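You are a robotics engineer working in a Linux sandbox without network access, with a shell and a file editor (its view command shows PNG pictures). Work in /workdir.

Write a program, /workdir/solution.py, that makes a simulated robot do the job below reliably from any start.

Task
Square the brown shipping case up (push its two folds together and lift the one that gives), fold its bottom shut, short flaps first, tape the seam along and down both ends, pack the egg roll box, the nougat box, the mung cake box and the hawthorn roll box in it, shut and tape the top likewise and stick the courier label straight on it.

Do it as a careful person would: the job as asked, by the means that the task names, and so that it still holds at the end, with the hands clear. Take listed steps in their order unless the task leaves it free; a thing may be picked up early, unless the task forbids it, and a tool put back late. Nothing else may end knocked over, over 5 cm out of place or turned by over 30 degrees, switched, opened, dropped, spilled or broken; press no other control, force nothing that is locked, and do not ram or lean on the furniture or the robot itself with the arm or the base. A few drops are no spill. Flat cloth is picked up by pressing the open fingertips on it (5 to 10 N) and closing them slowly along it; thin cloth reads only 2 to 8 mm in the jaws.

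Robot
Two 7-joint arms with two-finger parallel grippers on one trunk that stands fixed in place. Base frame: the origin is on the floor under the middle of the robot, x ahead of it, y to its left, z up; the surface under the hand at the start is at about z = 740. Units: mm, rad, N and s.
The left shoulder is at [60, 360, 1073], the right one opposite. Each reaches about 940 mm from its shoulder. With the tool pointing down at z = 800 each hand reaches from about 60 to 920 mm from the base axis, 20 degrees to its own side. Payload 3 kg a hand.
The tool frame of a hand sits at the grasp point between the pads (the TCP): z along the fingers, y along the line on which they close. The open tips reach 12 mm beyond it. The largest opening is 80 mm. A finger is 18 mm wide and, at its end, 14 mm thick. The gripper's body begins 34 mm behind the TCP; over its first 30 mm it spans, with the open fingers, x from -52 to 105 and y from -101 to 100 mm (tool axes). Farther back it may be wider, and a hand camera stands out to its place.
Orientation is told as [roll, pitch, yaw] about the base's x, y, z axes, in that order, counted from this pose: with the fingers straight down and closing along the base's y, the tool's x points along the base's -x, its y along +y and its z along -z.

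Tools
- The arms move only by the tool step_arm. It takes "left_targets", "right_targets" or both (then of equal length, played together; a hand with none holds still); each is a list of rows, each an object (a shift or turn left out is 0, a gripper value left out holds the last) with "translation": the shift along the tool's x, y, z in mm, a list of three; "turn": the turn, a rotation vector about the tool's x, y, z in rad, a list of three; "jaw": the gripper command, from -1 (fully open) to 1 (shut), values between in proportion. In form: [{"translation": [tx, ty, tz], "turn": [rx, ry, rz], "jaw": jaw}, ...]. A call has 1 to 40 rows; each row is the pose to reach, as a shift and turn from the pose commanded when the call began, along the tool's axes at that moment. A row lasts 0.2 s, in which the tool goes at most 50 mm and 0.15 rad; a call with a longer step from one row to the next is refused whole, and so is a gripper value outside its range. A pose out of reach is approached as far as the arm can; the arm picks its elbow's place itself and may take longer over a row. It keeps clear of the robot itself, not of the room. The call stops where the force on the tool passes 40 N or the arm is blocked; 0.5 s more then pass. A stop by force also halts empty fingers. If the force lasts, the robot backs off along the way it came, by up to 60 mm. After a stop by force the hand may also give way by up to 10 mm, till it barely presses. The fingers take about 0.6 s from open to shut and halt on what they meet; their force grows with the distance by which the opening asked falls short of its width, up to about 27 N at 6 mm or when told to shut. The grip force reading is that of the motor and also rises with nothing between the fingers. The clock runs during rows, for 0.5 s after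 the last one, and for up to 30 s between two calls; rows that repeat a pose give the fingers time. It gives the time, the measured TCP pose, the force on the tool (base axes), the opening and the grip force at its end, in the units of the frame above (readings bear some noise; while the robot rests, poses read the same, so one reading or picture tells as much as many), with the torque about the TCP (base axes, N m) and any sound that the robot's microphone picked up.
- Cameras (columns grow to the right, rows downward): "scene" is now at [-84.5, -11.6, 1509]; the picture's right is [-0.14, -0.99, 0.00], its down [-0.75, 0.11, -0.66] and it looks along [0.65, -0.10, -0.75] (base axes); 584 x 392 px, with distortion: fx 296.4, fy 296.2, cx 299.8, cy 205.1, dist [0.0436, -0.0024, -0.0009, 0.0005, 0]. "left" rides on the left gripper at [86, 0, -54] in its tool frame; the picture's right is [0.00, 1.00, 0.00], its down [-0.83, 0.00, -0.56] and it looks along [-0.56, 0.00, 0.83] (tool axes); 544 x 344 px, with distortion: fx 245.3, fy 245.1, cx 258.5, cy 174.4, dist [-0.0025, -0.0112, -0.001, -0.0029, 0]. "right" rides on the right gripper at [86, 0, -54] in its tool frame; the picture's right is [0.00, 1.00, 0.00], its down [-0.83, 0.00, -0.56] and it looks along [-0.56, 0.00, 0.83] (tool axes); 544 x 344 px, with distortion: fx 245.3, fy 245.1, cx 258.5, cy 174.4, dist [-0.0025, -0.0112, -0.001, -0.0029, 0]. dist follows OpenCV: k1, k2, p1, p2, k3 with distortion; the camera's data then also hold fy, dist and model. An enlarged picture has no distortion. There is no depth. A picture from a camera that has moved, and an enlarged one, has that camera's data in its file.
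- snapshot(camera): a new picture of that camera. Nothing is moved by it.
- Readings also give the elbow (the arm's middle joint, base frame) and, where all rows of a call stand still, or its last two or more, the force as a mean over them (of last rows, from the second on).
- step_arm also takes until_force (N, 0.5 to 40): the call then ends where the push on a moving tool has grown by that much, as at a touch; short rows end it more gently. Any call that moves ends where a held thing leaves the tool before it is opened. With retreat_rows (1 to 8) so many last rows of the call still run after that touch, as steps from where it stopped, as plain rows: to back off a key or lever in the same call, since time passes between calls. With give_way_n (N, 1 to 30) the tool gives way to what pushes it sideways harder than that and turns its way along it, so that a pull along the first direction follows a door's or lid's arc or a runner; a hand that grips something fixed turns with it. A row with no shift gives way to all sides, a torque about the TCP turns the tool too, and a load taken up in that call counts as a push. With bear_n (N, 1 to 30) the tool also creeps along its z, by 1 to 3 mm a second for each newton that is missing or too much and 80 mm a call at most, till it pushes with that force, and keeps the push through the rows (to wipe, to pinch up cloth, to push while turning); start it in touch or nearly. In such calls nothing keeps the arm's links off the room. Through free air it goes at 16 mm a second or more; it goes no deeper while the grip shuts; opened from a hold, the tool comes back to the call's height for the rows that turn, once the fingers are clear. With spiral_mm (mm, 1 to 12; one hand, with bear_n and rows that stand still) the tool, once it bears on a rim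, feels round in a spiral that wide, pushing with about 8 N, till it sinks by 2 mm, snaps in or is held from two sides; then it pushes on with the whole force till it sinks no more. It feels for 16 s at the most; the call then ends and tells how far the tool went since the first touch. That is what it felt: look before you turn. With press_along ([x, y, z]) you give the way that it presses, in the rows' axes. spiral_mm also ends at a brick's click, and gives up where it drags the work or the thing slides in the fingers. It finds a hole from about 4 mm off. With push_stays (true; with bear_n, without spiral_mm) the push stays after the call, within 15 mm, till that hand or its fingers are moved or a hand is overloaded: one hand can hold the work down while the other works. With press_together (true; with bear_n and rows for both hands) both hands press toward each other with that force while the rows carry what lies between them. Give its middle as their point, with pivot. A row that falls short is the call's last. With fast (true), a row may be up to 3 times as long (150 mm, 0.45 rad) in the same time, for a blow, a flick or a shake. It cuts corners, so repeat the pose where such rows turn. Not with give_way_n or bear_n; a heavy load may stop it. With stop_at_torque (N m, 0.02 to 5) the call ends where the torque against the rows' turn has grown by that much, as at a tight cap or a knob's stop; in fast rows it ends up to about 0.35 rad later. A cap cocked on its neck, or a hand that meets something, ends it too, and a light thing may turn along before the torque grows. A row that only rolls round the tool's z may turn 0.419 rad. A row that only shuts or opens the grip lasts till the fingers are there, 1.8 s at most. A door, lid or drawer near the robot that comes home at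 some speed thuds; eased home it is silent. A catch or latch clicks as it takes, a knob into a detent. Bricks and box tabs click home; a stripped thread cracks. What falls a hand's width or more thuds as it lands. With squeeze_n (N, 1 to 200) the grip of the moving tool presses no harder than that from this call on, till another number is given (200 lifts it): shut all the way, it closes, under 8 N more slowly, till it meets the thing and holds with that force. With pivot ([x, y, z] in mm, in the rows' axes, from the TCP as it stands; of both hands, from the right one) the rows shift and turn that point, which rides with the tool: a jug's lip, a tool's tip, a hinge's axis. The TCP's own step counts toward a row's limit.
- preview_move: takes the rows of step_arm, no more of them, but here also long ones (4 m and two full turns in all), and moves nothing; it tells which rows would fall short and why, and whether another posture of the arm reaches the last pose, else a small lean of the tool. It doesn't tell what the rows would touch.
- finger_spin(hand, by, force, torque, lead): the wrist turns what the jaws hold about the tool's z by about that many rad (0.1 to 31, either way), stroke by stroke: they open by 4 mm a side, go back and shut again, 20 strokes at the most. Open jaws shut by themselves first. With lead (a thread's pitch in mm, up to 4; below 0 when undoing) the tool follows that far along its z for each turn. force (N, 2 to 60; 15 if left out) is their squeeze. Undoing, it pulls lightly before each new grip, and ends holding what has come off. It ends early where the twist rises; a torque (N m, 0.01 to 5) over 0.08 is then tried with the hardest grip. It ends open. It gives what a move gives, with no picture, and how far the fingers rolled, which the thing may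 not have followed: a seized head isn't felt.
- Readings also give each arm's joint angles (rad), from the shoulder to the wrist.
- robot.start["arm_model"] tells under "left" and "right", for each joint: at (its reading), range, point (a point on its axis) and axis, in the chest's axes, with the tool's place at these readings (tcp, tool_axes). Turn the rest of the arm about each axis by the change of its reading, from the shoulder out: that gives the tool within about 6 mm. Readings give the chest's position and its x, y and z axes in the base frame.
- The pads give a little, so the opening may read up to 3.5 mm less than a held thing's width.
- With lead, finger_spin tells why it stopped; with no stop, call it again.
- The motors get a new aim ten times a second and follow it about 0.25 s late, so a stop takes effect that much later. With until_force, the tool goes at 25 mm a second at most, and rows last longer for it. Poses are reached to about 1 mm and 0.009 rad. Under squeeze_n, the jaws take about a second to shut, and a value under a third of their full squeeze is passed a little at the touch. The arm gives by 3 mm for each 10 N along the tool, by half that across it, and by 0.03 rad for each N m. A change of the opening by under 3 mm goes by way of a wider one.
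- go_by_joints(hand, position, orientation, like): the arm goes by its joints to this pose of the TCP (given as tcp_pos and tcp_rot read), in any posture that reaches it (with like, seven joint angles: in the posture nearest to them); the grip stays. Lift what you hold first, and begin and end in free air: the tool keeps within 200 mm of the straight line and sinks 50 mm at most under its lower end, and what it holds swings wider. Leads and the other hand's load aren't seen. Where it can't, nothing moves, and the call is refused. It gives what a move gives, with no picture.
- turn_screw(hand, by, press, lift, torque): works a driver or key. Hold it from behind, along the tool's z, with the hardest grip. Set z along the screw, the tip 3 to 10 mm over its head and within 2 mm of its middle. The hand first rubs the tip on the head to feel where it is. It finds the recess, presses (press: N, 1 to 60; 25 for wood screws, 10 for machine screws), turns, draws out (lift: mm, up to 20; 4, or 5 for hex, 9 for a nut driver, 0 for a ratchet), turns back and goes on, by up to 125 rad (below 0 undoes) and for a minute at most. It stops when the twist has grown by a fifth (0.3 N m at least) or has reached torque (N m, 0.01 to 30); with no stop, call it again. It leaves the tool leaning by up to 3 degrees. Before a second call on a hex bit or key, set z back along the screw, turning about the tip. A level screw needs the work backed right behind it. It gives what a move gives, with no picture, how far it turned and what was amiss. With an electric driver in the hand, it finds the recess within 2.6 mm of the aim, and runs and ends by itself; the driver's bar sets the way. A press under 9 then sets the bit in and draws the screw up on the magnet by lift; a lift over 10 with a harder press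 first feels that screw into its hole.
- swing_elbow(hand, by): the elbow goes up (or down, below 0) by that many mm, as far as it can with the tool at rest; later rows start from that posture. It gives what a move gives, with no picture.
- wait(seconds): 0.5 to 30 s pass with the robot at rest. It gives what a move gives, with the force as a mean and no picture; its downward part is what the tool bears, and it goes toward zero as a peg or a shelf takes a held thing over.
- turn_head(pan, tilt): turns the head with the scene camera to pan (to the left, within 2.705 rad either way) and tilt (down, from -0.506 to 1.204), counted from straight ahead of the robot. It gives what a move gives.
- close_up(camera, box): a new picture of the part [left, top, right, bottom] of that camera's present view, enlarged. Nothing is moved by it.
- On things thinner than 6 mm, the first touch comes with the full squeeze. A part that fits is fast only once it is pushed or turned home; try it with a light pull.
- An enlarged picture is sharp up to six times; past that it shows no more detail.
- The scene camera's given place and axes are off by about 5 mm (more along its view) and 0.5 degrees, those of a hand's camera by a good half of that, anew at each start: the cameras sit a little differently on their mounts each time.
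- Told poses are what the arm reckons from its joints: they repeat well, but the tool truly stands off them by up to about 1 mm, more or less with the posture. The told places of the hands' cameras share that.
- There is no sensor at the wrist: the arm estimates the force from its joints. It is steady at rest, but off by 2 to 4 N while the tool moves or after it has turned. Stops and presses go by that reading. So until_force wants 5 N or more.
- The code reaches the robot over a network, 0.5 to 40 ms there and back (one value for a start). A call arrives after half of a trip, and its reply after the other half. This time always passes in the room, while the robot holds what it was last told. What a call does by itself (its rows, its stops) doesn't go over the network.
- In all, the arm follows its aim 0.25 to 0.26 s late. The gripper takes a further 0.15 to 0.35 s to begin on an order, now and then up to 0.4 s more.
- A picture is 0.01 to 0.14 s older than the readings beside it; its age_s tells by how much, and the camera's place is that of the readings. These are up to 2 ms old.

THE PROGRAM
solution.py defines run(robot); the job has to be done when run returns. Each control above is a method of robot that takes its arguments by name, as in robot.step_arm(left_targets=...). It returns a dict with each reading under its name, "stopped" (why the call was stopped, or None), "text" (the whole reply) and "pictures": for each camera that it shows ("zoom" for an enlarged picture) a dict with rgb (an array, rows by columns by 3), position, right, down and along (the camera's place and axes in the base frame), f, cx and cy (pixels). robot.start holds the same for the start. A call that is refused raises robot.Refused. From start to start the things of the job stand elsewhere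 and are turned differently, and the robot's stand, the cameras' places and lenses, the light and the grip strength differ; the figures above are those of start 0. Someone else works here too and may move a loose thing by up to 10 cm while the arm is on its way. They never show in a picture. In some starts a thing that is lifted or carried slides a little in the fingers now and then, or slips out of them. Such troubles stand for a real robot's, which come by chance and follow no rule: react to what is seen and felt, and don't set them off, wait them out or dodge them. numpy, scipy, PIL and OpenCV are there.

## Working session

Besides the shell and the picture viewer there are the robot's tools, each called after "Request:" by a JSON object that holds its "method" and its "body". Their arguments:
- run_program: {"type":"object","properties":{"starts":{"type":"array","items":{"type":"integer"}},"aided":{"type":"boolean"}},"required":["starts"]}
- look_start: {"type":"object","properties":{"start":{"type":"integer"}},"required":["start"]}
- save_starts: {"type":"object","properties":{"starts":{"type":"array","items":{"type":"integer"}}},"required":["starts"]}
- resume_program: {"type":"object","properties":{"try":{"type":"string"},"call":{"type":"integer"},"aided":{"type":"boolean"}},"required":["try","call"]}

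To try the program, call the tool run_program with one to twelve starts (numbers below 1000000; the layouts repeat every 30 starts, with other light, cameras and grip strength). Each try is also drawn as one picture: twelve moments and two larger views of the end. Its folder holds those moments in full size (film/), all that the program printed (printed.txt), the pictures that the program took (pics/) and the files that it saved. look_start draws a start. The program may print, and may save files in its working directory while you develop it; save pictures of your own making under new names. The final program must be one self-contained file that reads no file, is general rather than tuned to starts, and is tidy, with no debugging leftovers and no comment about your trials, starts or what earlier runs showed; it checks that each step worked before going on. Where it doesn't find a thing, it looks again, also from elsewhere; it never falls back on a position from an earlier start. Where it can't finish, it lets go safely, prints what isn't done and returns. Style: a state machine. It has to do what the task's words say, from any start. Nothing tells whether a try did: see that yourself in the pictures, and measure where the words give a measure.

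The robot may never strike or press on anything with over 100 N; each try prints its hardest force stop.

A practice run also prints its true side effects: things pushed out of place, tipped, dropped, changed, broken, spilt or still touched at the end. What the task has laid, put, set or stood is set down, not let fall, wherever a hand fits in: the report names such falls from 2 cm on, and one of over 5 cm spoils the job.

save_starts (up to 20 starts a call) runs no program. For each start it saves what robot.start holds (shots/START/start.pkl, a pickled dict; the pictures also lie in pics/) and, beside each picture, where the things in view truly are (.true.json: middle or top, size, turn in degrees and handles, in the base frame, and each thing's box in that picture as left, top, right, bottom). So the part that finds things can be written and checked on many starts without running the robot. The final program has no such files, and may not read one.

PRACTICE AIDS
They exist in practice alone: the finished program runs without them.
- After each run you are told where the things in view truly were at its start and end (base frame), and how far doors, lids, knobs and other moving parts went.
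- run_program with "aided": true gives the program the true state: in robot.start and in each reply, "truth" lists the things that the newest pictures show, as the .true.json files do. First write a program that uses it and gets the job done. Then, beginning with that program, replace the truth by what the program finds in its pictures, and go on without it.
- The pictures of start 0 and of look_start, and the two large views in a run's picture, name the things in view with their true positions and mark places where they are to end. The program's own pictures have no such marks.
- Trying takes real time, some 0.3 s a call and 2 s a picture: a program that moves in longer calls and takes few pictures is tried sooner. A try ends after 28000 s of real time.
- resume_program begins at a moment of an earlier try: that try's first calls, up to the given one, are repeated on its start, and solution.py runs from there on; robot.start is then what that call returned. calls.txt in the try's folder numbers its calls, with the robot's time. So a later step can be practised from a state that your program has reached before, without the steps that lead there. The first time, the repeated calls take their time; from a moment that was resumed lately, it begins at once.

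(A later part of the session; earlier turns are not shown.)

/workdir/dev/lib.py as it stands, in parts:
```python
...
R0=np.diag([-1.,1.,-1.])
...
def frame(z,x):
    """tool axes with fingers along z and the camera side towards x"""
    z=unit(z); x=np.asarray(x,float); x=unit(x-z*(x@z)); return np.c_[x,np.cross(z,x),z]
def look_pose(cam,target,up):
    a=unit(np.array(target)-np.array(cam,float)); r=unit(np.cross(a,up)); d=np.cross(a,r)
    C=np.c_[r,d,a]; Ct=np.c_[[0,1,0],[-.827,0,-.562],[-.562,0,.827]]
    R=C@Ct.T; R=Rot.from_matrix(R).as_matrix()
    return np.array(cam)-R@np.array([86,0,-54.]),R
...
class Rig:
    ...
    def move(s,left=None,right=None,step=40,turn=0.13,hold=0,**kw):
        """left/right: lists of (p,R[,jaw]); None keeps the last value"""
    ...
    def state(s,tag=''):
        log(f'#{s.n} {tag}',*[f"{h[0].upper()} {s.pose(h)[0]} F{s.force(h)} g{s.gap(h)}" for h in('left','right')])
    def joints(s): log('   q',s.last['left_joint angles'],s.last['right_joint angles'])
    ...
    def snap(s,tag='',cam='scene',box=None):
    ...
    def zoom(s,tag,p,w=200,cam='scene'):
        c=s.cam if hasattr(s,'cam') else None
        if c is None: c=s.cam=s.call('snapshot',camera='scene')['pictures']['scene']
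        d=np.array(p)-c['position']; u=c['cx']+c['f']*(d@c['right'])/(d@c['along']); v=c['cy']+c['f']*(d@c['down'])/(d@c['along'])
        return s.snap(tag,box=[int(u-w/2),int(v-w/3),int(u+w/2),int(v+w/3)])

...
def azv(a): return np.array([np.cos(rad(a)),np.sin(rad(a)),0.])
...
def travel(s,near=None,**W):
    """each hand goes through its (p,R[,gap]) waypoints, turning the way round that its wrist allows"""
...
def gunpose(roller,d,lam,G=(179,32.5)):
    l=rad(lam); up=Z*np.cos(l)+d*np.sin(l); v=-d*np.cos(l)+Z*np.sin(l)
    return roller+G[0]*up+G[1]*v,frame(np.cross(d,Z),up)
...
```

View /tmp/a.png

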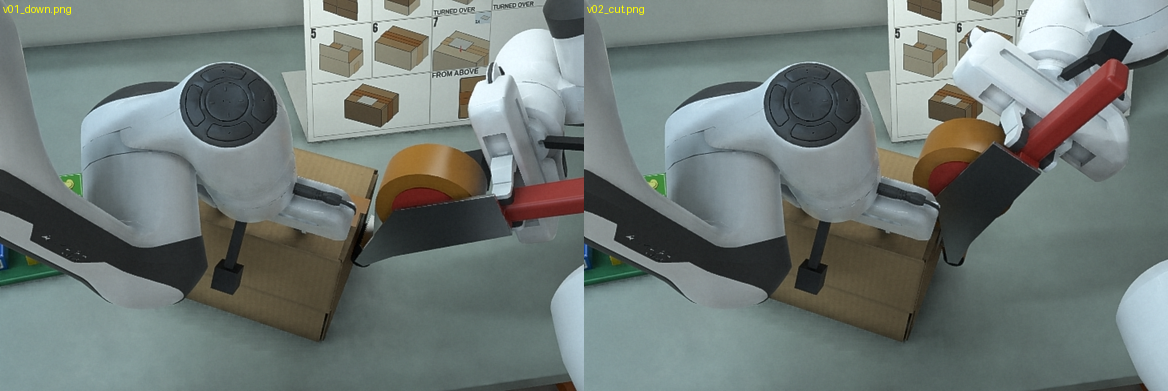

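```bash
cd /workdir && ls . dev && cat dev/lib.py
```

```text
.:
dev
pics
runs
shots
solution.py
start0

dev:
close_v1.py
e1.py
e10.py
e11.py
e12.py
e2.py
e2b.py
e3.py
e4.py
e5.py
e6.py
e7.py
e8.py
e9.py
k1.py
k2.py
kin.py
lay.py
lib.py
lib0.py
mk.sh
mont.py
roll_v1.py
roll_v2.py
show.sh
square_v1.py
tape_v1.py
vis.py
import numpy as np
from scipy.spatial.transform import Rotation as Rot
np.set_printoptions(precision=1,suppress=True,linewidth=200)
R0=np.diag([-1.,1.,-1.])
Z=np.array([0,0,1.])
rad=np.radians
def rpy2R(r): return Rot.from_euler('xyz',r).as_matrix()@R0
def R2rpy(R): return Rot.from_matrix(R@R0.T).as_euler('xyz')
def unit(v): v=np.asarray(v,float); return v/np.linalg.norm(v)
def rot(axis,deg): return Rot.from_rotvec(unit(axis)*rad(deg)).as_matrix()
def frame(z,x):
    """tool axes with fingers along z and the camera side towards x"""
    z=unit(z); x=np.asarray(x,float); x=unit(x-z*(x@z)); return np.c_[x,np.cross(z,x),z]
def look_pose(cam,target,up):
    a=unit(np.array(target)-np.array(cam,float)); r=unit(np.cross(a,up)); d=np.cross(a,r)
    C=np.c_[r,d,a]; Ct=np.c_[[0,1,0],[-.827,0,-.562],[-.562,0,.827]]
    R=C@Ct.T; R=Rot.from_matrix(R).as_matrix()
    return np.array(cam)-R@np.array([86,0,-54.]),R
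_log=open('log.txt','w')
def log(*a): print(*a,file=_log,flush=True)
class Rig:
    def __init__(s,robot):
        s.r=robot; s.last=robot.start; s.p={}; s.R={}; s.n=0
        if 'left_tcp_pos' not in s.last: s.last=robot.wait(seconds=0.5); s.n+=1
        for h in('left','right'): s.sync(h)
    def sync(s,h): s.p[h],s.R[h]=s.pose(h)
    def pose(s,h): return np.array(s.last[h+'_tcp_pos'],float),rpy2R(s.last[h+'_tcp_rot'])
    def force(s,h): return np.array(s.last.get(h+'_mean force') or s.last[h+'_force'])
    def gap(s,h): return s.last[h+'_finger_gap']
    def call(s,name,**kw):
        r=getattr(s.r,name)(**kw); s.n+=1
        if 'left_tcp_pos' in r: s.last=r
        if r.get('stopped'): log('  STOP',s.n,name,r['stopped'][:90])
        for k in r:
            if 'sound' in k or 'heard' in k: log('  SOUND',s.n,k,r[k])
        return r
    def go(s,h,p,R,like=None):
        kw={} if like is None else {'like':list(map(float,like))}
        r=s.call('go_by_joints',hand=h,position=list(map(float,p)),orientation=list(map(float,R2rpy(R))),**kw)
        s.p[h],s.R[h]=np.array(p,float),R
        if r['stopped']: s.sync(h)
        return r
    def move(s,left=None,right=None,step=40,turn=0.13,hold=0,**kw):
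        """left/right: lists of (p,R[,jaw]); None keeps the last value"""
        paths={h:w for h,w in(('left',left),('right',right)) if w is not None}
        paths={h:(w if isinstance(w,list) else [w]) for h,w in paths.items()}
        N=max(map(len,paths.values())); cur={h:(s.p[h],s.R[h]) for h in paths}; rows={h:[] for h in paths}
        for i in range(N):
            seg={}; n=1
            for h,w in paths.items():
                t=w[min(i,len(w)-1)]; p=cur[h][0] if t[0] is None else np.array(t[0],float); R=cur[h][1] if t[1] is None else t[1]
                rv=Rot.from_matrix(cur[h][1].T@R).as_rotvec(); seg[h]=(p,R,rv,t[2] if len(t)>2 else None)
                n=max(n,int(np.ceil(np.linalg.norm(p-cur[h][0])/step)),int(np.ceil(np.linalg.norm(rv)/turn)))
            for h,(p,R,rv,j) in seg.items():
                p0,Q=cur[h]
                for k in range(1,n+1): rows[h].append((p0+(p-p0)*k/n,Q@Rot.from_rotvec(rv*k/n).as_matrix(),j))
                cur[h]=(p,R)
        for h in rows: rows[h]+=[rows[h][-1]]*hold
        while True:
            n=min(40,len(next(iter(rows.values()))))
            for h in rows:
                for k in range(n):
                    if Rot.from_matrix(s.R[h].T@rows[h][k][1]).magnitude()>2.8: n=k; break
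            args={}
            for h in rows:
                L=[]
                for p,R,j in rows[h][:n]:
                    d={'translation':(s.R[h].T@(p-s.p[h])).tolist(),'turn':Rot.from_matrix(s.R[h].T@R).as_rotvec().tolist()}
                    if j is not None: d['jaw']=float(1-j/40)
                    L.append(d)
                args[h+'_targets']=L
            r=s.call('step_arm',**args,**kw)
            for h in rows:
                s.p[h],s.R[h]=rows[h][n-1][:2]; rows[h]=rows[h][n:]
                e=np.linalg.norm(s.pose(h)[0]-s.p[h]); a=Rot.from_matrix(s.pose(h)[1].T@s.R[h]).magnitude()
                if r['stopped'] or 'bear_n' in kw: s.sync(h)
                elif e>18 or a>.15 or 'out of reach' in r['text']: log('  OFF',h,round(e,1),round(a,3),'|'.join(l for l in r['text'].split('\n') if not l.startswith(('left_','right_','chest','head','time_s','stops so')))); s.sync(h)
            if r['stopped'] or not rows[h] or 'out of reach' in r['text']: return r
    def state(s,tag=''):
        log(f'#{s.n} {tag}',*[f"{h[0].upper()} {s.pose(h)[0]} F{s.force(h)} g{s.gap(h)}" for h in('left','right')])
    def joints(s): log('   q',s.last['left_joint angles'],s.last['right_joint angles'])
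    def truth(s,r):
        return {t['name'].replace('brown shipping ',''):t for t in r.get('truth',[])}
    def snap(s,tag='',cam='scene',box=None):
        r=s.call('snapshot',camera=cam) if box is None else s.call('close_up',camera=cam,box=box)
        T=s.truth(r); s.state(tag)
        from PIL import Image
        s.k=getattr(s,'k',0)+1
        Image.fromarray(next(iter(r['pictures'].values()))['rgb']).save(f'v{s.k:02d}_{tag.replace(" ","_")}.png')
        sh=lambda n:''.join(w[0] if w not in('back','bottom') else {'back':'b','bottom':'B'}[w] for w in n.split()[1:])
        c=T.get('case',{})
        log('     case',c.get('centre'),c.get('yaw'),c.get('tilt'),' '.join(f"{sh(n)}={t['now']:.0f}" for n,t in sorted(T.items()) if 'now' in t))
        return T
    def zoom(s,tag,p,w=200,cam='scene'):
        c=s.cam if hasattr(s,'cam') else None
        if c is None: c=s.cam=s.call('snapshot',camera='scene')['pictures']['scene']
        d=np.array(p)-c['position']; u=c['cx']+c['f']*(d@c['right'])/(d@c['along']); v=c['cy']+c['f']*(d@c['down'])/(d@c['along'])
        return s.snap(tag,box=[int(u-w/2),int(v-w/3),int(u+w/2),int(v+w/3)])

def cframe(T):
    c=T['case']; yaw=rad(c['yaw']); e=np.array([np.cos(yaw),np.sin(yaw),0]); f=np.cross(Z,e)
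    return np.array([*c['centre'][:2],740.]),e,f
def tilt(d,t,cam=1): return frame(-Z*np.cos(rad(t))+d*np.sin(rad(t)),cam*(d*np.cos(rad(t))+Z*np.sin(rad(t))))
def arc(e,t): return e*np.cos(rad(t))+Z*np.sin(rad(t))
def flap(T,n):
    """hinge middle, unit vector hinge->edge, hinge axis of a flap"""
    t=T['case '+n+' flap']; c=np.array(t['centre']); a=unit(t['axis']); p=np.array(t['pivot']); p=p+a*((c-p)@a)
    return p,unit(c-p),a
def clampR(n,up,t): return frame(n*np.cos(rad(t))-up*np.sin(rad(t)),up)

def azv(a): return np.array([np.cos(rad(a)),np.sin(rad(a)),0.])
def hinge_tool(hinge,out,ang,r,side,tl,press=0):
    """TCP and axes of a hand (camera outward, wrist leaning outward by tl) whose tips touch a flap at radius r.
    ang: flap angle, 0 upright, + inward. side: +1 on its outer face, -1 on its inner face"""
    d=Z*np.cos(rad(ang))-out*np.sin(rad(ang)); n=side*(out*np.cos(rad(ang))+Z*np.sin(rad(ang)))
    R=frame(-Z*np.cos(rad(tl))-out*np.sin(rad(tl)),out)
    c=hinge+d*r+n*(1.75-press)
    k=-8*np.clip((n@R[:,0])*4,-1,1)
    return c-R@[k,0,12],R
YAW0={'right':-110,'left':-270}
def split(h,R,near=None):
    y0=YAW0[h] if near is None else near-180
    z=R[:,2]; ax=np.cross(-Z,z); s=np.linalg.norm(ax); tv=ax/max(s,1e-9)*np.arctan2(s,-z[2])
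    x=(Rot.from_rotvec(-tv).as_matrix()@R)[:,0]
    return np.r_[tv,(np.degrees(np.arctan2(-x[1],-x[0]))-y0)%360+y0]
def join(w): return Rot.from_rotvec(w[:3]).as_matrix()@rot(Z,w[3])@R0
def travel(s,near=None,**W):
    """each hand goes through its (p,R[,gap]) waypoints, turning the way round that its wrist allows"""
    out={}
    N=max(len(w) for w in W.values())
    for h,w in W.items():
        sg=1 if h=='left' else -1
        p=s.p[h]; c=split(h,s.R[h],np.degrees(np.arctan2(p[1]-sg*360,p[0]-60)+sg*s.last[h+'_joint angles'][6])); out[h]=[]
        for t in w+[(None,None)]*(N-len(w)):
            q=p if t[0] is None else np.array(t[0],float); d=c if t[1] is None else split(h,t[1],(near or {}).get(h))
            out[h].append((p,c,q,d,t[2:])); p,c=q,d
    rows={h:[] for h in W}
    for i in range(N):
        n=1+int(max(max(np.linalg.norm(o[i][2]-o[i][0])/42,(np.linalg.norm(o[i][3][:3]-o[i][1][:3])+abs(rad(o[i][3][3]-o[i][1][3])))/.135) for o in out.values()))
        for h in W:
            p,c,q,d,j=out[h][i]; rows[h]+=[(p+(q-p)*k/n,join(c+(d-c)*k/n))+j for k in range(1,n+1)]
    return s.move(**rows,step=49,turn=.148)
Rig.travel=travel
def fold_tool(hinge,out,ang,r,tl,press=0):
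    """like hinge_tool on the outer face; while the flap leans out further than the finger, the finger's side pushes its edge"""
    if ang>=-tl: return hinge_tool(hinge,out,ang,r,1,tl,press)
    p,R=hinge_tool(hinge,out,-tl,r,1,tl,press); D=lambda t:Z*np.cos(rad(t))-out*np.sin(rad(t))
    return p+75*(D(ang)-D(-tl)),R
def fdir(out,ang): return Z*np.cos(rad(ang))-out*np.sin(rad(ang))
def fnorm(out,ang): return out*np.cos(rad(ang))+Z*np.sin(rad(ang))
def lean(out,tl): return -Z*np.cos(rad(tl))-out*np.sin(rad(tl))
def touch(hinge,out,ang,r,R,pts,press=0,side=1):
    """TCP at which the first of the tool points pts lies at radius r over a flap and none is inside it"""
    n=side*fnorm(out,ang); P=np.array(pts,float)@R.T
    return hinge+fdir(out,ang)*r+n*(1.75-press+P[0]@n-(P@n).min())-P[0]
def gunpose(roller,d,lam,G=(179,32.5)):
    l=rad(lam); up=Z*np.cos(l)+d*np.sin(l); v=-d*np.cos(l)+Z*np.sin(l)
    return roller+G[0]*up+G[1]*v,frame(np.cross(d,Z),up)
def torque(s,h): return np.array(s.last[h+'_torque'])*1000
Rig.torque=torque
```

```bash
cd /workdir && for f in dev/mk.sh dev/show.sh dev/square_v1.py dev/roll_v2.py dev/close_v1.py dev/e10.py dev/tape_v1.py dev/e12.py; do echo "=== $f"; cat $f; done
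```

```text
=== dev/mk.sh
#!/bin/bash
cd /workdir; cat dev/lib.py "$@" > solution.py; python3 -m py_compile solution.py && rm -rf __pycache__
=== dev/show.sh
#!/bin/bash
# show.sh [cols] [scale] [glob] : latest run's log + montage /tmp/a.png
cd /workdir; d=$(ls -d runs/*/ | sort -V | tail -1); f=$(find $d -name log.txt | head -1); dd=$(dirname $f)
echo $d; grep -v "^left_\|^right_\|^chest\|^head" $f | cut -c1-230; tail -5 $d/printed.txt
ls $dd/${3:-v*}.png >/dev/null 2>&1 && dev/mont.py /tmp/a.png ${1:-3} ${2:-0.9} $dd/${3:-v*}.png
=== dev/square_v1.py
def run(robot):
    g=Rig(robot); V=[470,-200,800]
    T=g.zoom('s',V,260)
    O,e,f=cframe(T); O=O-1.5*e; A=O-110*e; B=O+110*e; C=O+260*e
    def left(t,sq,sh):
        tl=np.interp(t,[12,85],[0,54]); R=tilt(e,tl)
        h=np.interp(tl,[0,20,45,54],[2.3,8.5,16,24])
        corner=A+sh*e+h*Z+e*(h-3.5)/np.tan(rad(max(t,45)))*np.interp(t,[20,50],[0,1])-e*np.interp(t,[20,90],[0,3.5])
        return (corner-R@[8,0,12]+sq*e,R)
    RR=tilt(-e,-5)
    def right(t,sq): return (B+3.5*Z+150*arc(e,t)+3.5*arc(e,t-90)-sq*e-RR@[8,0,np.interp(t,[2,30],[7,4])],RR)
    l=left(2,-8,0); r=right(2,-8); r=(np.r_[r[0][:2],754.5],RR)
    g.move(left=[(l[0]+80*Z,l[1],40),l],right=[(r[0]+80*Z,RR,40),r],hold=2); g.state('down')
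    L=[(2,3),(2,5),(4,6),(6,6),(8,5)]
    g.move(left=[left(t,s,0) for t,s in L],right=[right(t,s) for t,s in L],step=3,hold=2); g.zoom('t8',V,260)
    L=[(10,4),(15,3),(20,2),(25,1),(30,1),(35,1),(40,1),(45,1)]
    g.move(left=[left(t,s,0) for t,s in L],right=[right(t,s) for t,s in L],step=5,hold=2); g.zoom('t45',V,260)
    L=[(40,1),(30,0),(20,0),(15,-4),(15,-15)]
    g.move(left=[left(t,0,0) for t,s in L],right=[right(t,s) for t,s in L],step=8,hold=2); T=g.zoom('rest',V,260)
    t0=T['case left wall']['now']
    tip=np.array([0,-40,12.]); tin=np.array([0,47,12.])
    def cradle(t,sq,dn,sh):
        Q=frame(-arc(e,83),-f)      # tool y points left (-e)
        Cc=B+sh*e+3.5*Z+150*arc(e,t)+np.interp(t,[0,90,180],[0,3.5,0])*e
        p=Cc-sq*e-(4.7+dn)*Z-.5*e-Q@tip
        Q2=frame(-arc(e,np.interp(t,[100,125],[83,91])),-f)
        return p+Q@tin-Q2@tin,Q2
    c=cradle(t0,-12,0,0)
    g.move(right=[(g.p['right']+60*Z,RR,80),(c[0]+60*Z,c[1]),c],hold=2); g.zoom('cradle',V,260)
    sh=lambda t:np.interp(t,[20,85],[0,125])
    def seq(L,tag,both=True):
        g.move(left=[left(t,s,sh(t)) for t,s,d in L] if both else None,right=[cradle(t,s,d,sh(t)) for t,s,d in L],step=6,turn=.06,hold=2); return g.zoom(tag,V,260)
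    seq([(t0,3,0),(t0+4,3,0),(20,2,0)]+[(t,1,np.interp(t,[25,60],[0,3])) for t in range(25,61,5)],'t60')
    seq([(t,1,np.interp(t,[65,80],[4,7])) for t in range(65,86,5)],'t85')
    g.move(left=[(g.p['left']-30*e,None),(g.p['left']-120*e+150*Z,None),([450,200,1000],R0)],step=20); g.zoom('leftoff',V,260)
    seq([(t,0,7) for t in range(90,121,5)],'t120',False)
    seq([(t,0,5) for t in range(125,171,5)],'t170',False)
    seq([(t,0,np.interp(t,[100,160],[-4,4])) for t in range(160,99,-5)],'back',False)
    g.move(right=[(g.p['right']+30*e+30*Z,None),(g.p['right']+100*e+60*Z,None)],step=10,hold=5); T=g.zoom('rel',V,260)
=== dev/roll_v2.py
def run(robot):
    g=Rig(robot); V=[470,-200,850]
    T=g.zoom('s',V,300)
    O,e,f=cframe(T); th=T['case left wall']['now']
    M=O+78*Z+75*np.cos(rad(th))*e
    c=35*Z-22*f
    def hands(M,Q,half,gap=None):
        out={}
        for h,n in(('left',e),('right',-e)):
            R=Q@clampR(n,unit(Z-f),22); out[h]=(M+Q@(c-n*half)-R@[8,0,12],R,gap)
        return out
    def mv(L,**kw):
        W=[hands(*a) for a in L]; return g.move(left=[w['left'] for w in W],right=[w['right'] for w in W],**kw)
    I=np.eye(3)
    g.move(right=(g.p['right']+80*Z+100*e,None,30))
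    mv([(M+150*Z,I,190,30),(M,I,135)]); g.joints()
    mv([(M,I,108)],step=5,hold=3); g.zoom('clamp',V,300)
    M1=np.array([460,-165,740+170.]); yaw=-120-T['case']['yaw']
    mv([(M+30*Z,I,108)]+[(M+30*Z+(M1-M-30*Z)*min(1,a/45),rot(Z,yaw*a/90)@rot(-e,a),108) for a in range(15,91,15)],step=20,turn=.1,hold=2); g.state('rolled'); g.joints()
    M2=np.array([460,-165,740+126.]); Q=rot(Z,yaw)@rot(-e,90)
    mv([(M2+5*Z,Q,108),(M2,Q,108)],step=10,hold=2); g.zoom('down',V,300); g.joints()
    mv([(M2,Q,118),(M2,Q,150),(M2+150*Z,Q,170)],step=20); g.joints()
    a=azv(-120); b=np.cross(Z,a); H=np.array([460,-165,917.])
    def pair(u,half,z,L,**kw):
        W={h:[hinge_tool(H+s*u*half+z*Z,s*u,*w[:5])+tuple(w[5:]) for w in L] for h,s in(('left',-1),('right',1))}
        return g.move(**W,**kw)
    for h,s,like in(('left',-1,[.6,.3,.2,2.1,0,1,0]),('right',1,[.3,.3,0,2.1,0,1,-2])):
        p,R=hinge_tool(H+s*b*75,s*b,0,130,-1,12,-10); g.go(h,p,R,like)
    g.joints(); T=g.zoom('ready',V,300)
    pair(b,75,0,[(0,110,-1,12,-10,40),(0,52,-1,12,-10)]+[(-t,52,-1,12,0) for t in range(0,91,10)],step=15,hold=2); g.zoom('out90',V,300)
    pair(b,75,0,[(-t,52,-1,12,0) for t in range(80,9,-10)],step=15,hold=2); g.zoom('back',V,300)
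    pair(b,75,0,[(-t,52,-1,12,0) for t in range(20,121,10)],step=15,hold=2); g.zoom('out120',V,300)
    pair(b,75,0,[(-t,52,-1,12,0) for t in range(110,19,-10)],step=15,hold=2); g.zoom('back',V,300)
=== dev/close_v1.py
def run(robot):
    g=Rig(robot); V=[470,-200,880]
    a=azv(-120); b=np.cross(Z,a); H=np.array([459,-164.5,917.])
    S={'left':-1,'right':1}
    g.move(**{h:[(g.p[h]+s*a*10,None),(g.p[h]+s*a*70,None)] for h,s in S.items()},step=15)
    def flare(s,ang,press=0,up=0):
        out=s*b; R=frame(lean(out,8),out)
        return touch(H+out*77,out,ang,58,R,[[8,0,12],[-8,0,12]],press,-1)+up*Z+(out*np.interp(-ang,[0,8],[-2,0])),R,40
    g.travel(**{h:[(g.p[h]+s*a*30+150*Z,None),flare(s,0,-4,60),flare(s,0,-4)] for h,s in S.items()}); g.zoom('ready',V,300); g.joints()
    for t in(-6,-12,-20,-30,-45,-65):
        g.move(**{h:[flare(s,t)] for h,s in S.items()},step=6,hold=3); g.zoom(f'out{t}',V,300)
    g.move(**{h:[flare(s,t) for t in(-45,-25,-10)]+[flare(s,-10,0,70)] for h,s in S.items()},step=15); T=g.zoom('rest',V,300)
    r0=T['case back bottom flap']['now']
    def short(s,ang,press=0,up=0,r=50):
        R=frame(lean(s*a,16),s*b); k=np.sign(R[:,1]@(-s*a))
        return touch(H+s*a*112-4*Z,s*a,ang,r,R,[[0,k*54,12],[0,k*40,12]],press)+up*Z,R,80
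    g.travel(**{h:[short(s,0,-15,70),short(s,0,-10)] for h,s in S.items()})
    g.move(**{h:[short(s,t) for t in range(0,121,15)] for h,s in S.items()},step=12,hold=2); g.zoom('in120',V,300); g.joints()
    g.move(**{h:[short(s,t) for t in range(105,44,-15)]+[short(s,45,0,90)] for h,s in S.items()},step=15); g.zoom('back',V,300)
    def long(s,ang,press=0,up=0,gap=40):
        out=s*b; h=H+out*77; R=frame(lean(out,np.interp(ang,[0,50],[3,28])),out); r=np.interp(ang,[30,80],[63,52])
        if ang<0: return h+75*fdir(out,ang)+out*(1.75-press)-R@[-9,0,0]+up*Z,R,gap
        return touch(h,out,ang,r,R,[[-8,0,12],[8,0,12]],press)+up*Z,R,gap
    RH=frame(lean(-b,12),-b)
    hold=lambda z,gap=80:(H-38*b+(z-4+1.75)*Z-RH@[8,0,12],RH,gap)
    g.travel(right=[(g.p['right']+100*b,None),long(1,r0,-15,60)]); g.travel(left=[hold(110)])
    g.move(left=[hold(50)],right=[long(1,r0,-10)]); g.zoom('over',V,300); g.joints()
    g.move(left=[hold(40),hold(30,72),hold(18,66),hold(-4,62)],step=5,hold=2); g.zoom('held',V,300)
    for L in((r0,-10,0,10,20),(30,45),(60,75,88)):
        g.move(right=[long(1,t) for t in L],step=8,hold=2); g.zoom(f'R{L[-1]}',V,300)
    g.move(left=[(g.p['left']-RH[:,2]*110,None),long(-1,r0,-15,60),long(-1,r0,-10)],step=25); g.zoom('left',V,300); g.joints()
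    g.move(left=[long(-1,t) for t in (r0,-10,0,15,30,45,60,75,88)],step=8,hold=2); g.zoom('L90',V,300); g.joints()
    g.move(**{h:[long(s,t) for t in (95,100)] for h,s in S.items()},step=4,hold=2); g.zoom('100',V,300)
    g.move(**{h:[long(s,t) for t in range(90,29,-15)]+[long(s,30,0,80)] for h,s in S.items()},step=15); g.zoom('rel',V,300)
=== dev/e10.py
def run(robot):
    g=Rig(robot); V=[470,-200,880]
    a=azv(-120); b=np.cross(Z,a); H=np.array([460,-164,918.75])
    C=np.array([510.5,-619.5,769]); u=azv(-19.7); v=np.cross(Z,u)
    P=C-75*u-25.5*v; R=frame(-Z,-u)
    g.travel(right=[(g.p['right']+100*b+30*Z,None),(P+200*Z,R,56),(P+60*Z,R)],left=[(g.p['left']-100*b,None),([330,60,1080],None)])
    g.move(right=[(P,R)],step=15,hold=1); g.move(right=(P,R,0),hold=6)
    g.move(right=[(P+20*Z,R),(P+200*Z,R)],step=25)
    G=lambda x,z,lam:gunpose(H+x*a+z*Z+4*b,a,lam)
    g.travel(right=[(P+300*Z,R),([600,-300,1100],frame(-Z,-b)),(G(-170,0,0)[0],None),G(-170,0,0)]); g.joints(); g.zoom('gun',V,400)
    def hold(z,yaw,x=50,y=0,tl=25):
        o=rot(Z,yaw)@-b; R=frame(lean(o,tl),o); return H+x*a+y*b+z*Z-R@[8,0,12],R,80
    g.travel(left=[hold(110,38,y=-60),hold(80,38),hold(48,38)]); g.joints()
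    g.move(left=[hold(30,32),hold(5,26),hold(-2,26)],step=5,hold=3); g.zoom('held',V,300); g.joints()
    g.move(right=[G(-150,-35,0),G(-135,-35,0)],step=20,hold=2); g.zoom('near',V,300);log(g.torque('right')); g.joints()
    g.move(right=[G(-123,-35,0)],step=3,hold=3); g.zoom('wall',V,300);log(g.torque('right'))
    g.move(right=[G(-123,-4,0)],step=5,hold=3); g.zoom('up',V,300);log(g.torque('right'))
    g.move(right=[G(-111-12.5*np.cos(rad(t)),-2+12.5*np.sin(rad(t)),t/9) for t in range(15,91,15)],step=4,hold=3); g.zoom('edge',V,300);log(g.torque('right'))
    g.move(right=[G(-40,10.5,10)],step=8,hold=3); g.zoom('top',V,300);log(g.torque('right'))
    g.move(left=[hold(60,26),hold(100,26,y=-150)]); g.travel(left=[([330,200,1100],R0)]); g.zoom('free',V,200)
=== dev/tape_v1.py
def run(robot):
    g=Rig(robot); V=[470,-200,880]
    a=azv(-120); b=np.cross(Z,a); H=np.array([459,-163.5,918.75])
    G=lambda x,z,lam:gunpose(H+x*a+z*Z,a,lam)
    def hold(z,yaw,x=45,y=0,tl=25):
        o=rot(Z,yaw)@-b; R=frame(lean(o,tl),o); return H+x*a+y*b+z*Z-R@[8,0,12],R,80
    def st(t):
        F=g.force('right'); log(g.n,t,'F a,b,z',np.array([F@a,F@b,F[2]]),'Tb',round(g.torque('right')@b),'gap',g.gap('right'),'L',g.force('left'),g.pose('left')[0])
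    g.move(right=[G(-135,-40,0)],left=hold(-3.5,26),step=3,hold=3); st('near')
    for x in(-122,-119,-117,-115):
        g.move(right=[G(x,-40,0)],step=3,hold=3); st(f'wall{x}')
    g.move(right=[G(-115,-22,0)],step=3,hold=3); st('up')
    g.move(right=[G(-115,-4,0)],step=3,hold=3); st('up')
    g.move(right=[G(-108-7*np.cos(rad(t)),-2.5+9.5*np.sin(rad(t)),t/9) for t in range(15,91,15)],step=3,hold=3); st('edge')
    g.move(right=[G(-75,7,10)],step=5,hold=3); st('top')
    g.move(right=[G(-40,7,10)],step=5,hold=3); st('top')
    g.move(left=[hold(60,26),hold(100,26,y=-150)]); g.travel(left=[([330,200,1100],R0)]); g.zoom('free',V,160); st('free')
    g.travel(left=[look_pose([560,130,1000],H-90*a,Z)]); g.snap('l','left',[150,80,370,240])
=== dev/e12.py
def run(robot):
    g=Rig(robot); V=[470,-200,880]
    a=azv(-120); b=np.cross(Z,a); H=np.array([457,-163.5,918.])
    G=lambda x,z,lam:gunpose(H+x*a+z*Z,a,lam)
    def hold(z,yaw,x=45,y=0,tl=25):
        o=rot(Z,yaw)@-b; R=frame(lean(o,tl),o); return H+x*a+y*b+z*Z-R@[8,0,12],R,80
    def st(t):
        F=g.force('right'); log(g.n,t,'F a,b,z',np.array([F@a,F@b,F[2]]),'Tb',round(g.torque('right')@b),'gap',g.gap('right'),'L',g.force('left'),g.pose('left')[0])
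    g.move(left=[hold(15,26),hold(15,0,10,-56,26),hold(4,0,10,-56,26)],step=15); g.move(left=hold(-1.5,0,10,-56,26),step=2,hold=3); st('aside')
    g.move(right=[G(0,9.5,4),G(106,9.5,4)],step=8,hold=3); st('top'); g.joints()
    g.move(right=[G(114,9.5,4),G(124,8,6),G(128,4,20),G(128,0,58)],step=8,turn=.08,hold=3); st('lean'); g.joints()
    g.move(right=[G(126,-8,58),G(120,-12,58)],step=3,hold=3); st('edge')
    g.move(right=[G(120,-30,58)],step=4,hold=3); st('down')
    g.move(right=[G(120,-48,58)],step=4,hold=3); st('down'); g.joints(); g.zoom('down',V,260)
    for lam in(50,44,38,32,26):
        g.move(right=[G(122+max(0,41-lam)*.45,-48,lam)],step=4,hold=3); st(f'lam{lam}')
    g.zoom('cut',V,260)
```

```bash
cd /workdir
cat > dev/e13.py <<'E'
def run(robot):
    g=Rig(robot); V=[470,-200,880]
    a=azv(-120); b=np.cross(Z,a); H=np.array([457,-163.5,918.])
    G=lambda x,z,lam:gunpose(H+x*a+z*Z,a,lam)
    g.move(right=[G(160,-40,26),G(170,40,26)],left=[(g.p['left']+60*Z,None),(g.p['left']+100*Z-120*b,None)],step=20); g.joints()
    g.travel(left=[([330,200,1100],R0)]); g.zoom('free',V,200)
    C=np.array([510.5,-619.5,769]); u=azv(-19.7); v=np.cross(Z,u)
    P=C-75*u-25.5*v; R=frame(-Z,-u)
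    g.travel(right=[G(0,80,0),G(-170,60,0)]); g.joints(); g.state('back')
    g.travel(right=[(G(-170,0,0)[0],frame(-Z,-b)),([600,-300,1100],None),(P+300*Z,R)]); g.joints(); g.state('over')
    g.move(right=[(P+20*Z,R)],step=30); g.move(right=[(P+0.5*Z,R)],step=4,hold=2); g.state('down')
    g.move(right=[(None,None,56)],hold=4); g.move(right=[(P+200*Z,R)]); g.joints()
    g.travel(right=[look_pose(H+250*a+60*Z,H+110*a-30*Z,Z)]); g.joints(); g.snap('end','right',[140,70,380,270])
    g.travel(left=[look_pose([560,130,1000],H-90*a,Z)]); g.snap('l','left',[150,80,370,240])
    g.zoom('top',H,130)
E
dev/mk.sh dev/e13.py
```

```text
(no output)
```

Request:
{"method": "resume_program", "body": {"try": "036_start0", "call": 121, "aided": true}}

```text
start 0: the program ran to its end; ended at 271 s after 16 calls; force stops 0; side effects: none; picture: runs/037_start0/film.png
truly, at the start (base frame, mm): brown shipping case middle [445.0, -214.0, 742.0], turned -74.0 degrees; egg roll box middle [613.0, 237.0, 767.0], turned -82.0 degrees; brown shipping case inside top [402.0, -226.0, 818.0], turned -74.0 degrees; nougat box middle [530.0, 229.0, 763.0], turned -87.0 degrees; mung cake box middle [624.0, 119.0, 765.0], turned -88.0 degrees; hawthorn roll box middle [541.0, 111.0, 766.0], turned -83.0 degrees; courier label middle [695.0, -169.0, 815.0], turned -65.0 degrees; brown shipping case back wall middle [485.0, -358.0, 751.0], turned to 178.0 degrees (shut 90.0, open 0.0); brown shipping case back top flap middle [571.0, -334.0, 751.0], turned to 0.0 degrees (shut 90.0, open 0.0); brown shipping case back bottom flap middle [399.0, -382.0, 751.0], turned to 0.0 degrees (shut 90.0, open 0.0); green order tray middle [577.0, 174.0, 746.0], turned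 -175.0 degrees; brown shipping case front top flap middle [530.0, -190.0, 742.0], turned to 0.0 degrees (shut 90.0, open 0.0); brown shipping case left wall middle [435.0, -180.0, 748.0], turned to 2.0 degrees (shut 90.0, open 0.0); brown shipping case front bottom flap middle [359.0, -237.0, 742.0], turned to 0.0 degrees (shut 90.0, open 0.0); brown shipping case left top flap middle [517.0, -157.0, 748.0], turned to 0.0 degrees (shut 90.0, open 0.0); brown shipping case left bottom flap middle [354.0, -202.0, 748.0], turned to 0.0 degrees (shut 90.0, open 0.0)
truly, at the end (base frame, mm): brown shipping case middle [390.0, -123.0, 866.0], turned -120.0 degrees; egg roll box middle [613.0, 237.0, 767.0], turned -82.0 degrees; brown shipping case inside top [456.0, -161.0, 911.0], turned -120.0 degrees; nougat box middle [530.0, 229.0, 763.0], turned -87.0 degrees; mung cake box middle [624.0, 119.0, 765.0], turned -88.0 degrees; hawthorn roll box middle [541.0, 111.0, 766.0], turned -83.0 degrees; courier label middle [695.0, -169.0, 815.0], turned -65.0 degrees; brown shipping case right wall middle [399.0, -261.0, 866.0], turned to 87.4 degrees (shut 90.0, open 0.0); brown shipping case left wall middle [511.0, -67.0, 866.0], turned to 87.4 degrees (shut 90.0, open 0.0); brown shipping case left bottom flap middle [490.0, -99.0, 913.0], turned to 90.0 degrees (shut 90.0, open 0.0); brown shipping case right bottom flap middle [419.0, -229.0, 913.0], turned to 90.0 degrees (shut 90.0, open 0.0); brown shipping case right top flap middle [399.0, -260.0, 781.0], turned to 0.8 degrees (shut 90.0, open 0.0); brown shipping case left top flap middle [510.0, -67.0, 781.0], turned to -0.5 degrees (shut 90.0, open 0.0); green order tray middle [577.0, 174.0, 746.0], turned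 -175.0 degrees; brown shipping case back bottom flap middle [487.0, -186.0, 917.0], turned to 90.2 degrees (shut 90.0, open 0.0); brown shipping case front bottom flap middle [423.0, -142.0, 917.0], turned to 90.3 degrees (shut 90.0, open 0.0)
truly, parts that move: brown shipping case back wall turns from 90 (shut) to 0 (open) degrees: 178 at the start, 92.6 to 178 on the way, 92.6 at the end; brown shipping case back top flap turns from 90 (shut) to 0 (open) degrees: 0 at the start, -8.1 to 0 on the way, -8.1 at the end; brown shipping case back bottom flap turns from 90 (shut) to 0 (open) degrees: 0 at the start, 0 to 90.3 on the way, 90.2 at the end; brown shipping case front top flap turns from 90 (shut) to 0 (open) degrees: 0 at the start, 0 to 3.8 on the way, 1.6 at the end; brown shipping case left wall turns from 90 (shut) to 0 (open) degrees: 2 at the start, 2 to 87.4 on the way, 87.4 at the end; brown shipping case front bottom flap turns from 90 (shut) to 0 (open) degrees: 0 at the start, 0 to 90.3 on the way, 90.3 at the end; brown shipping case left top flap turns from 90 (shut) to 0 (open) degrees: 0 at the start, -0.5 to 0 on the way, -0.5 at the end; brown shipping case left bottom flap turns from 90 (shut) to 0 (open) degrees: 0 at the start, 0 to 90 on the way, 90 at the end
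```

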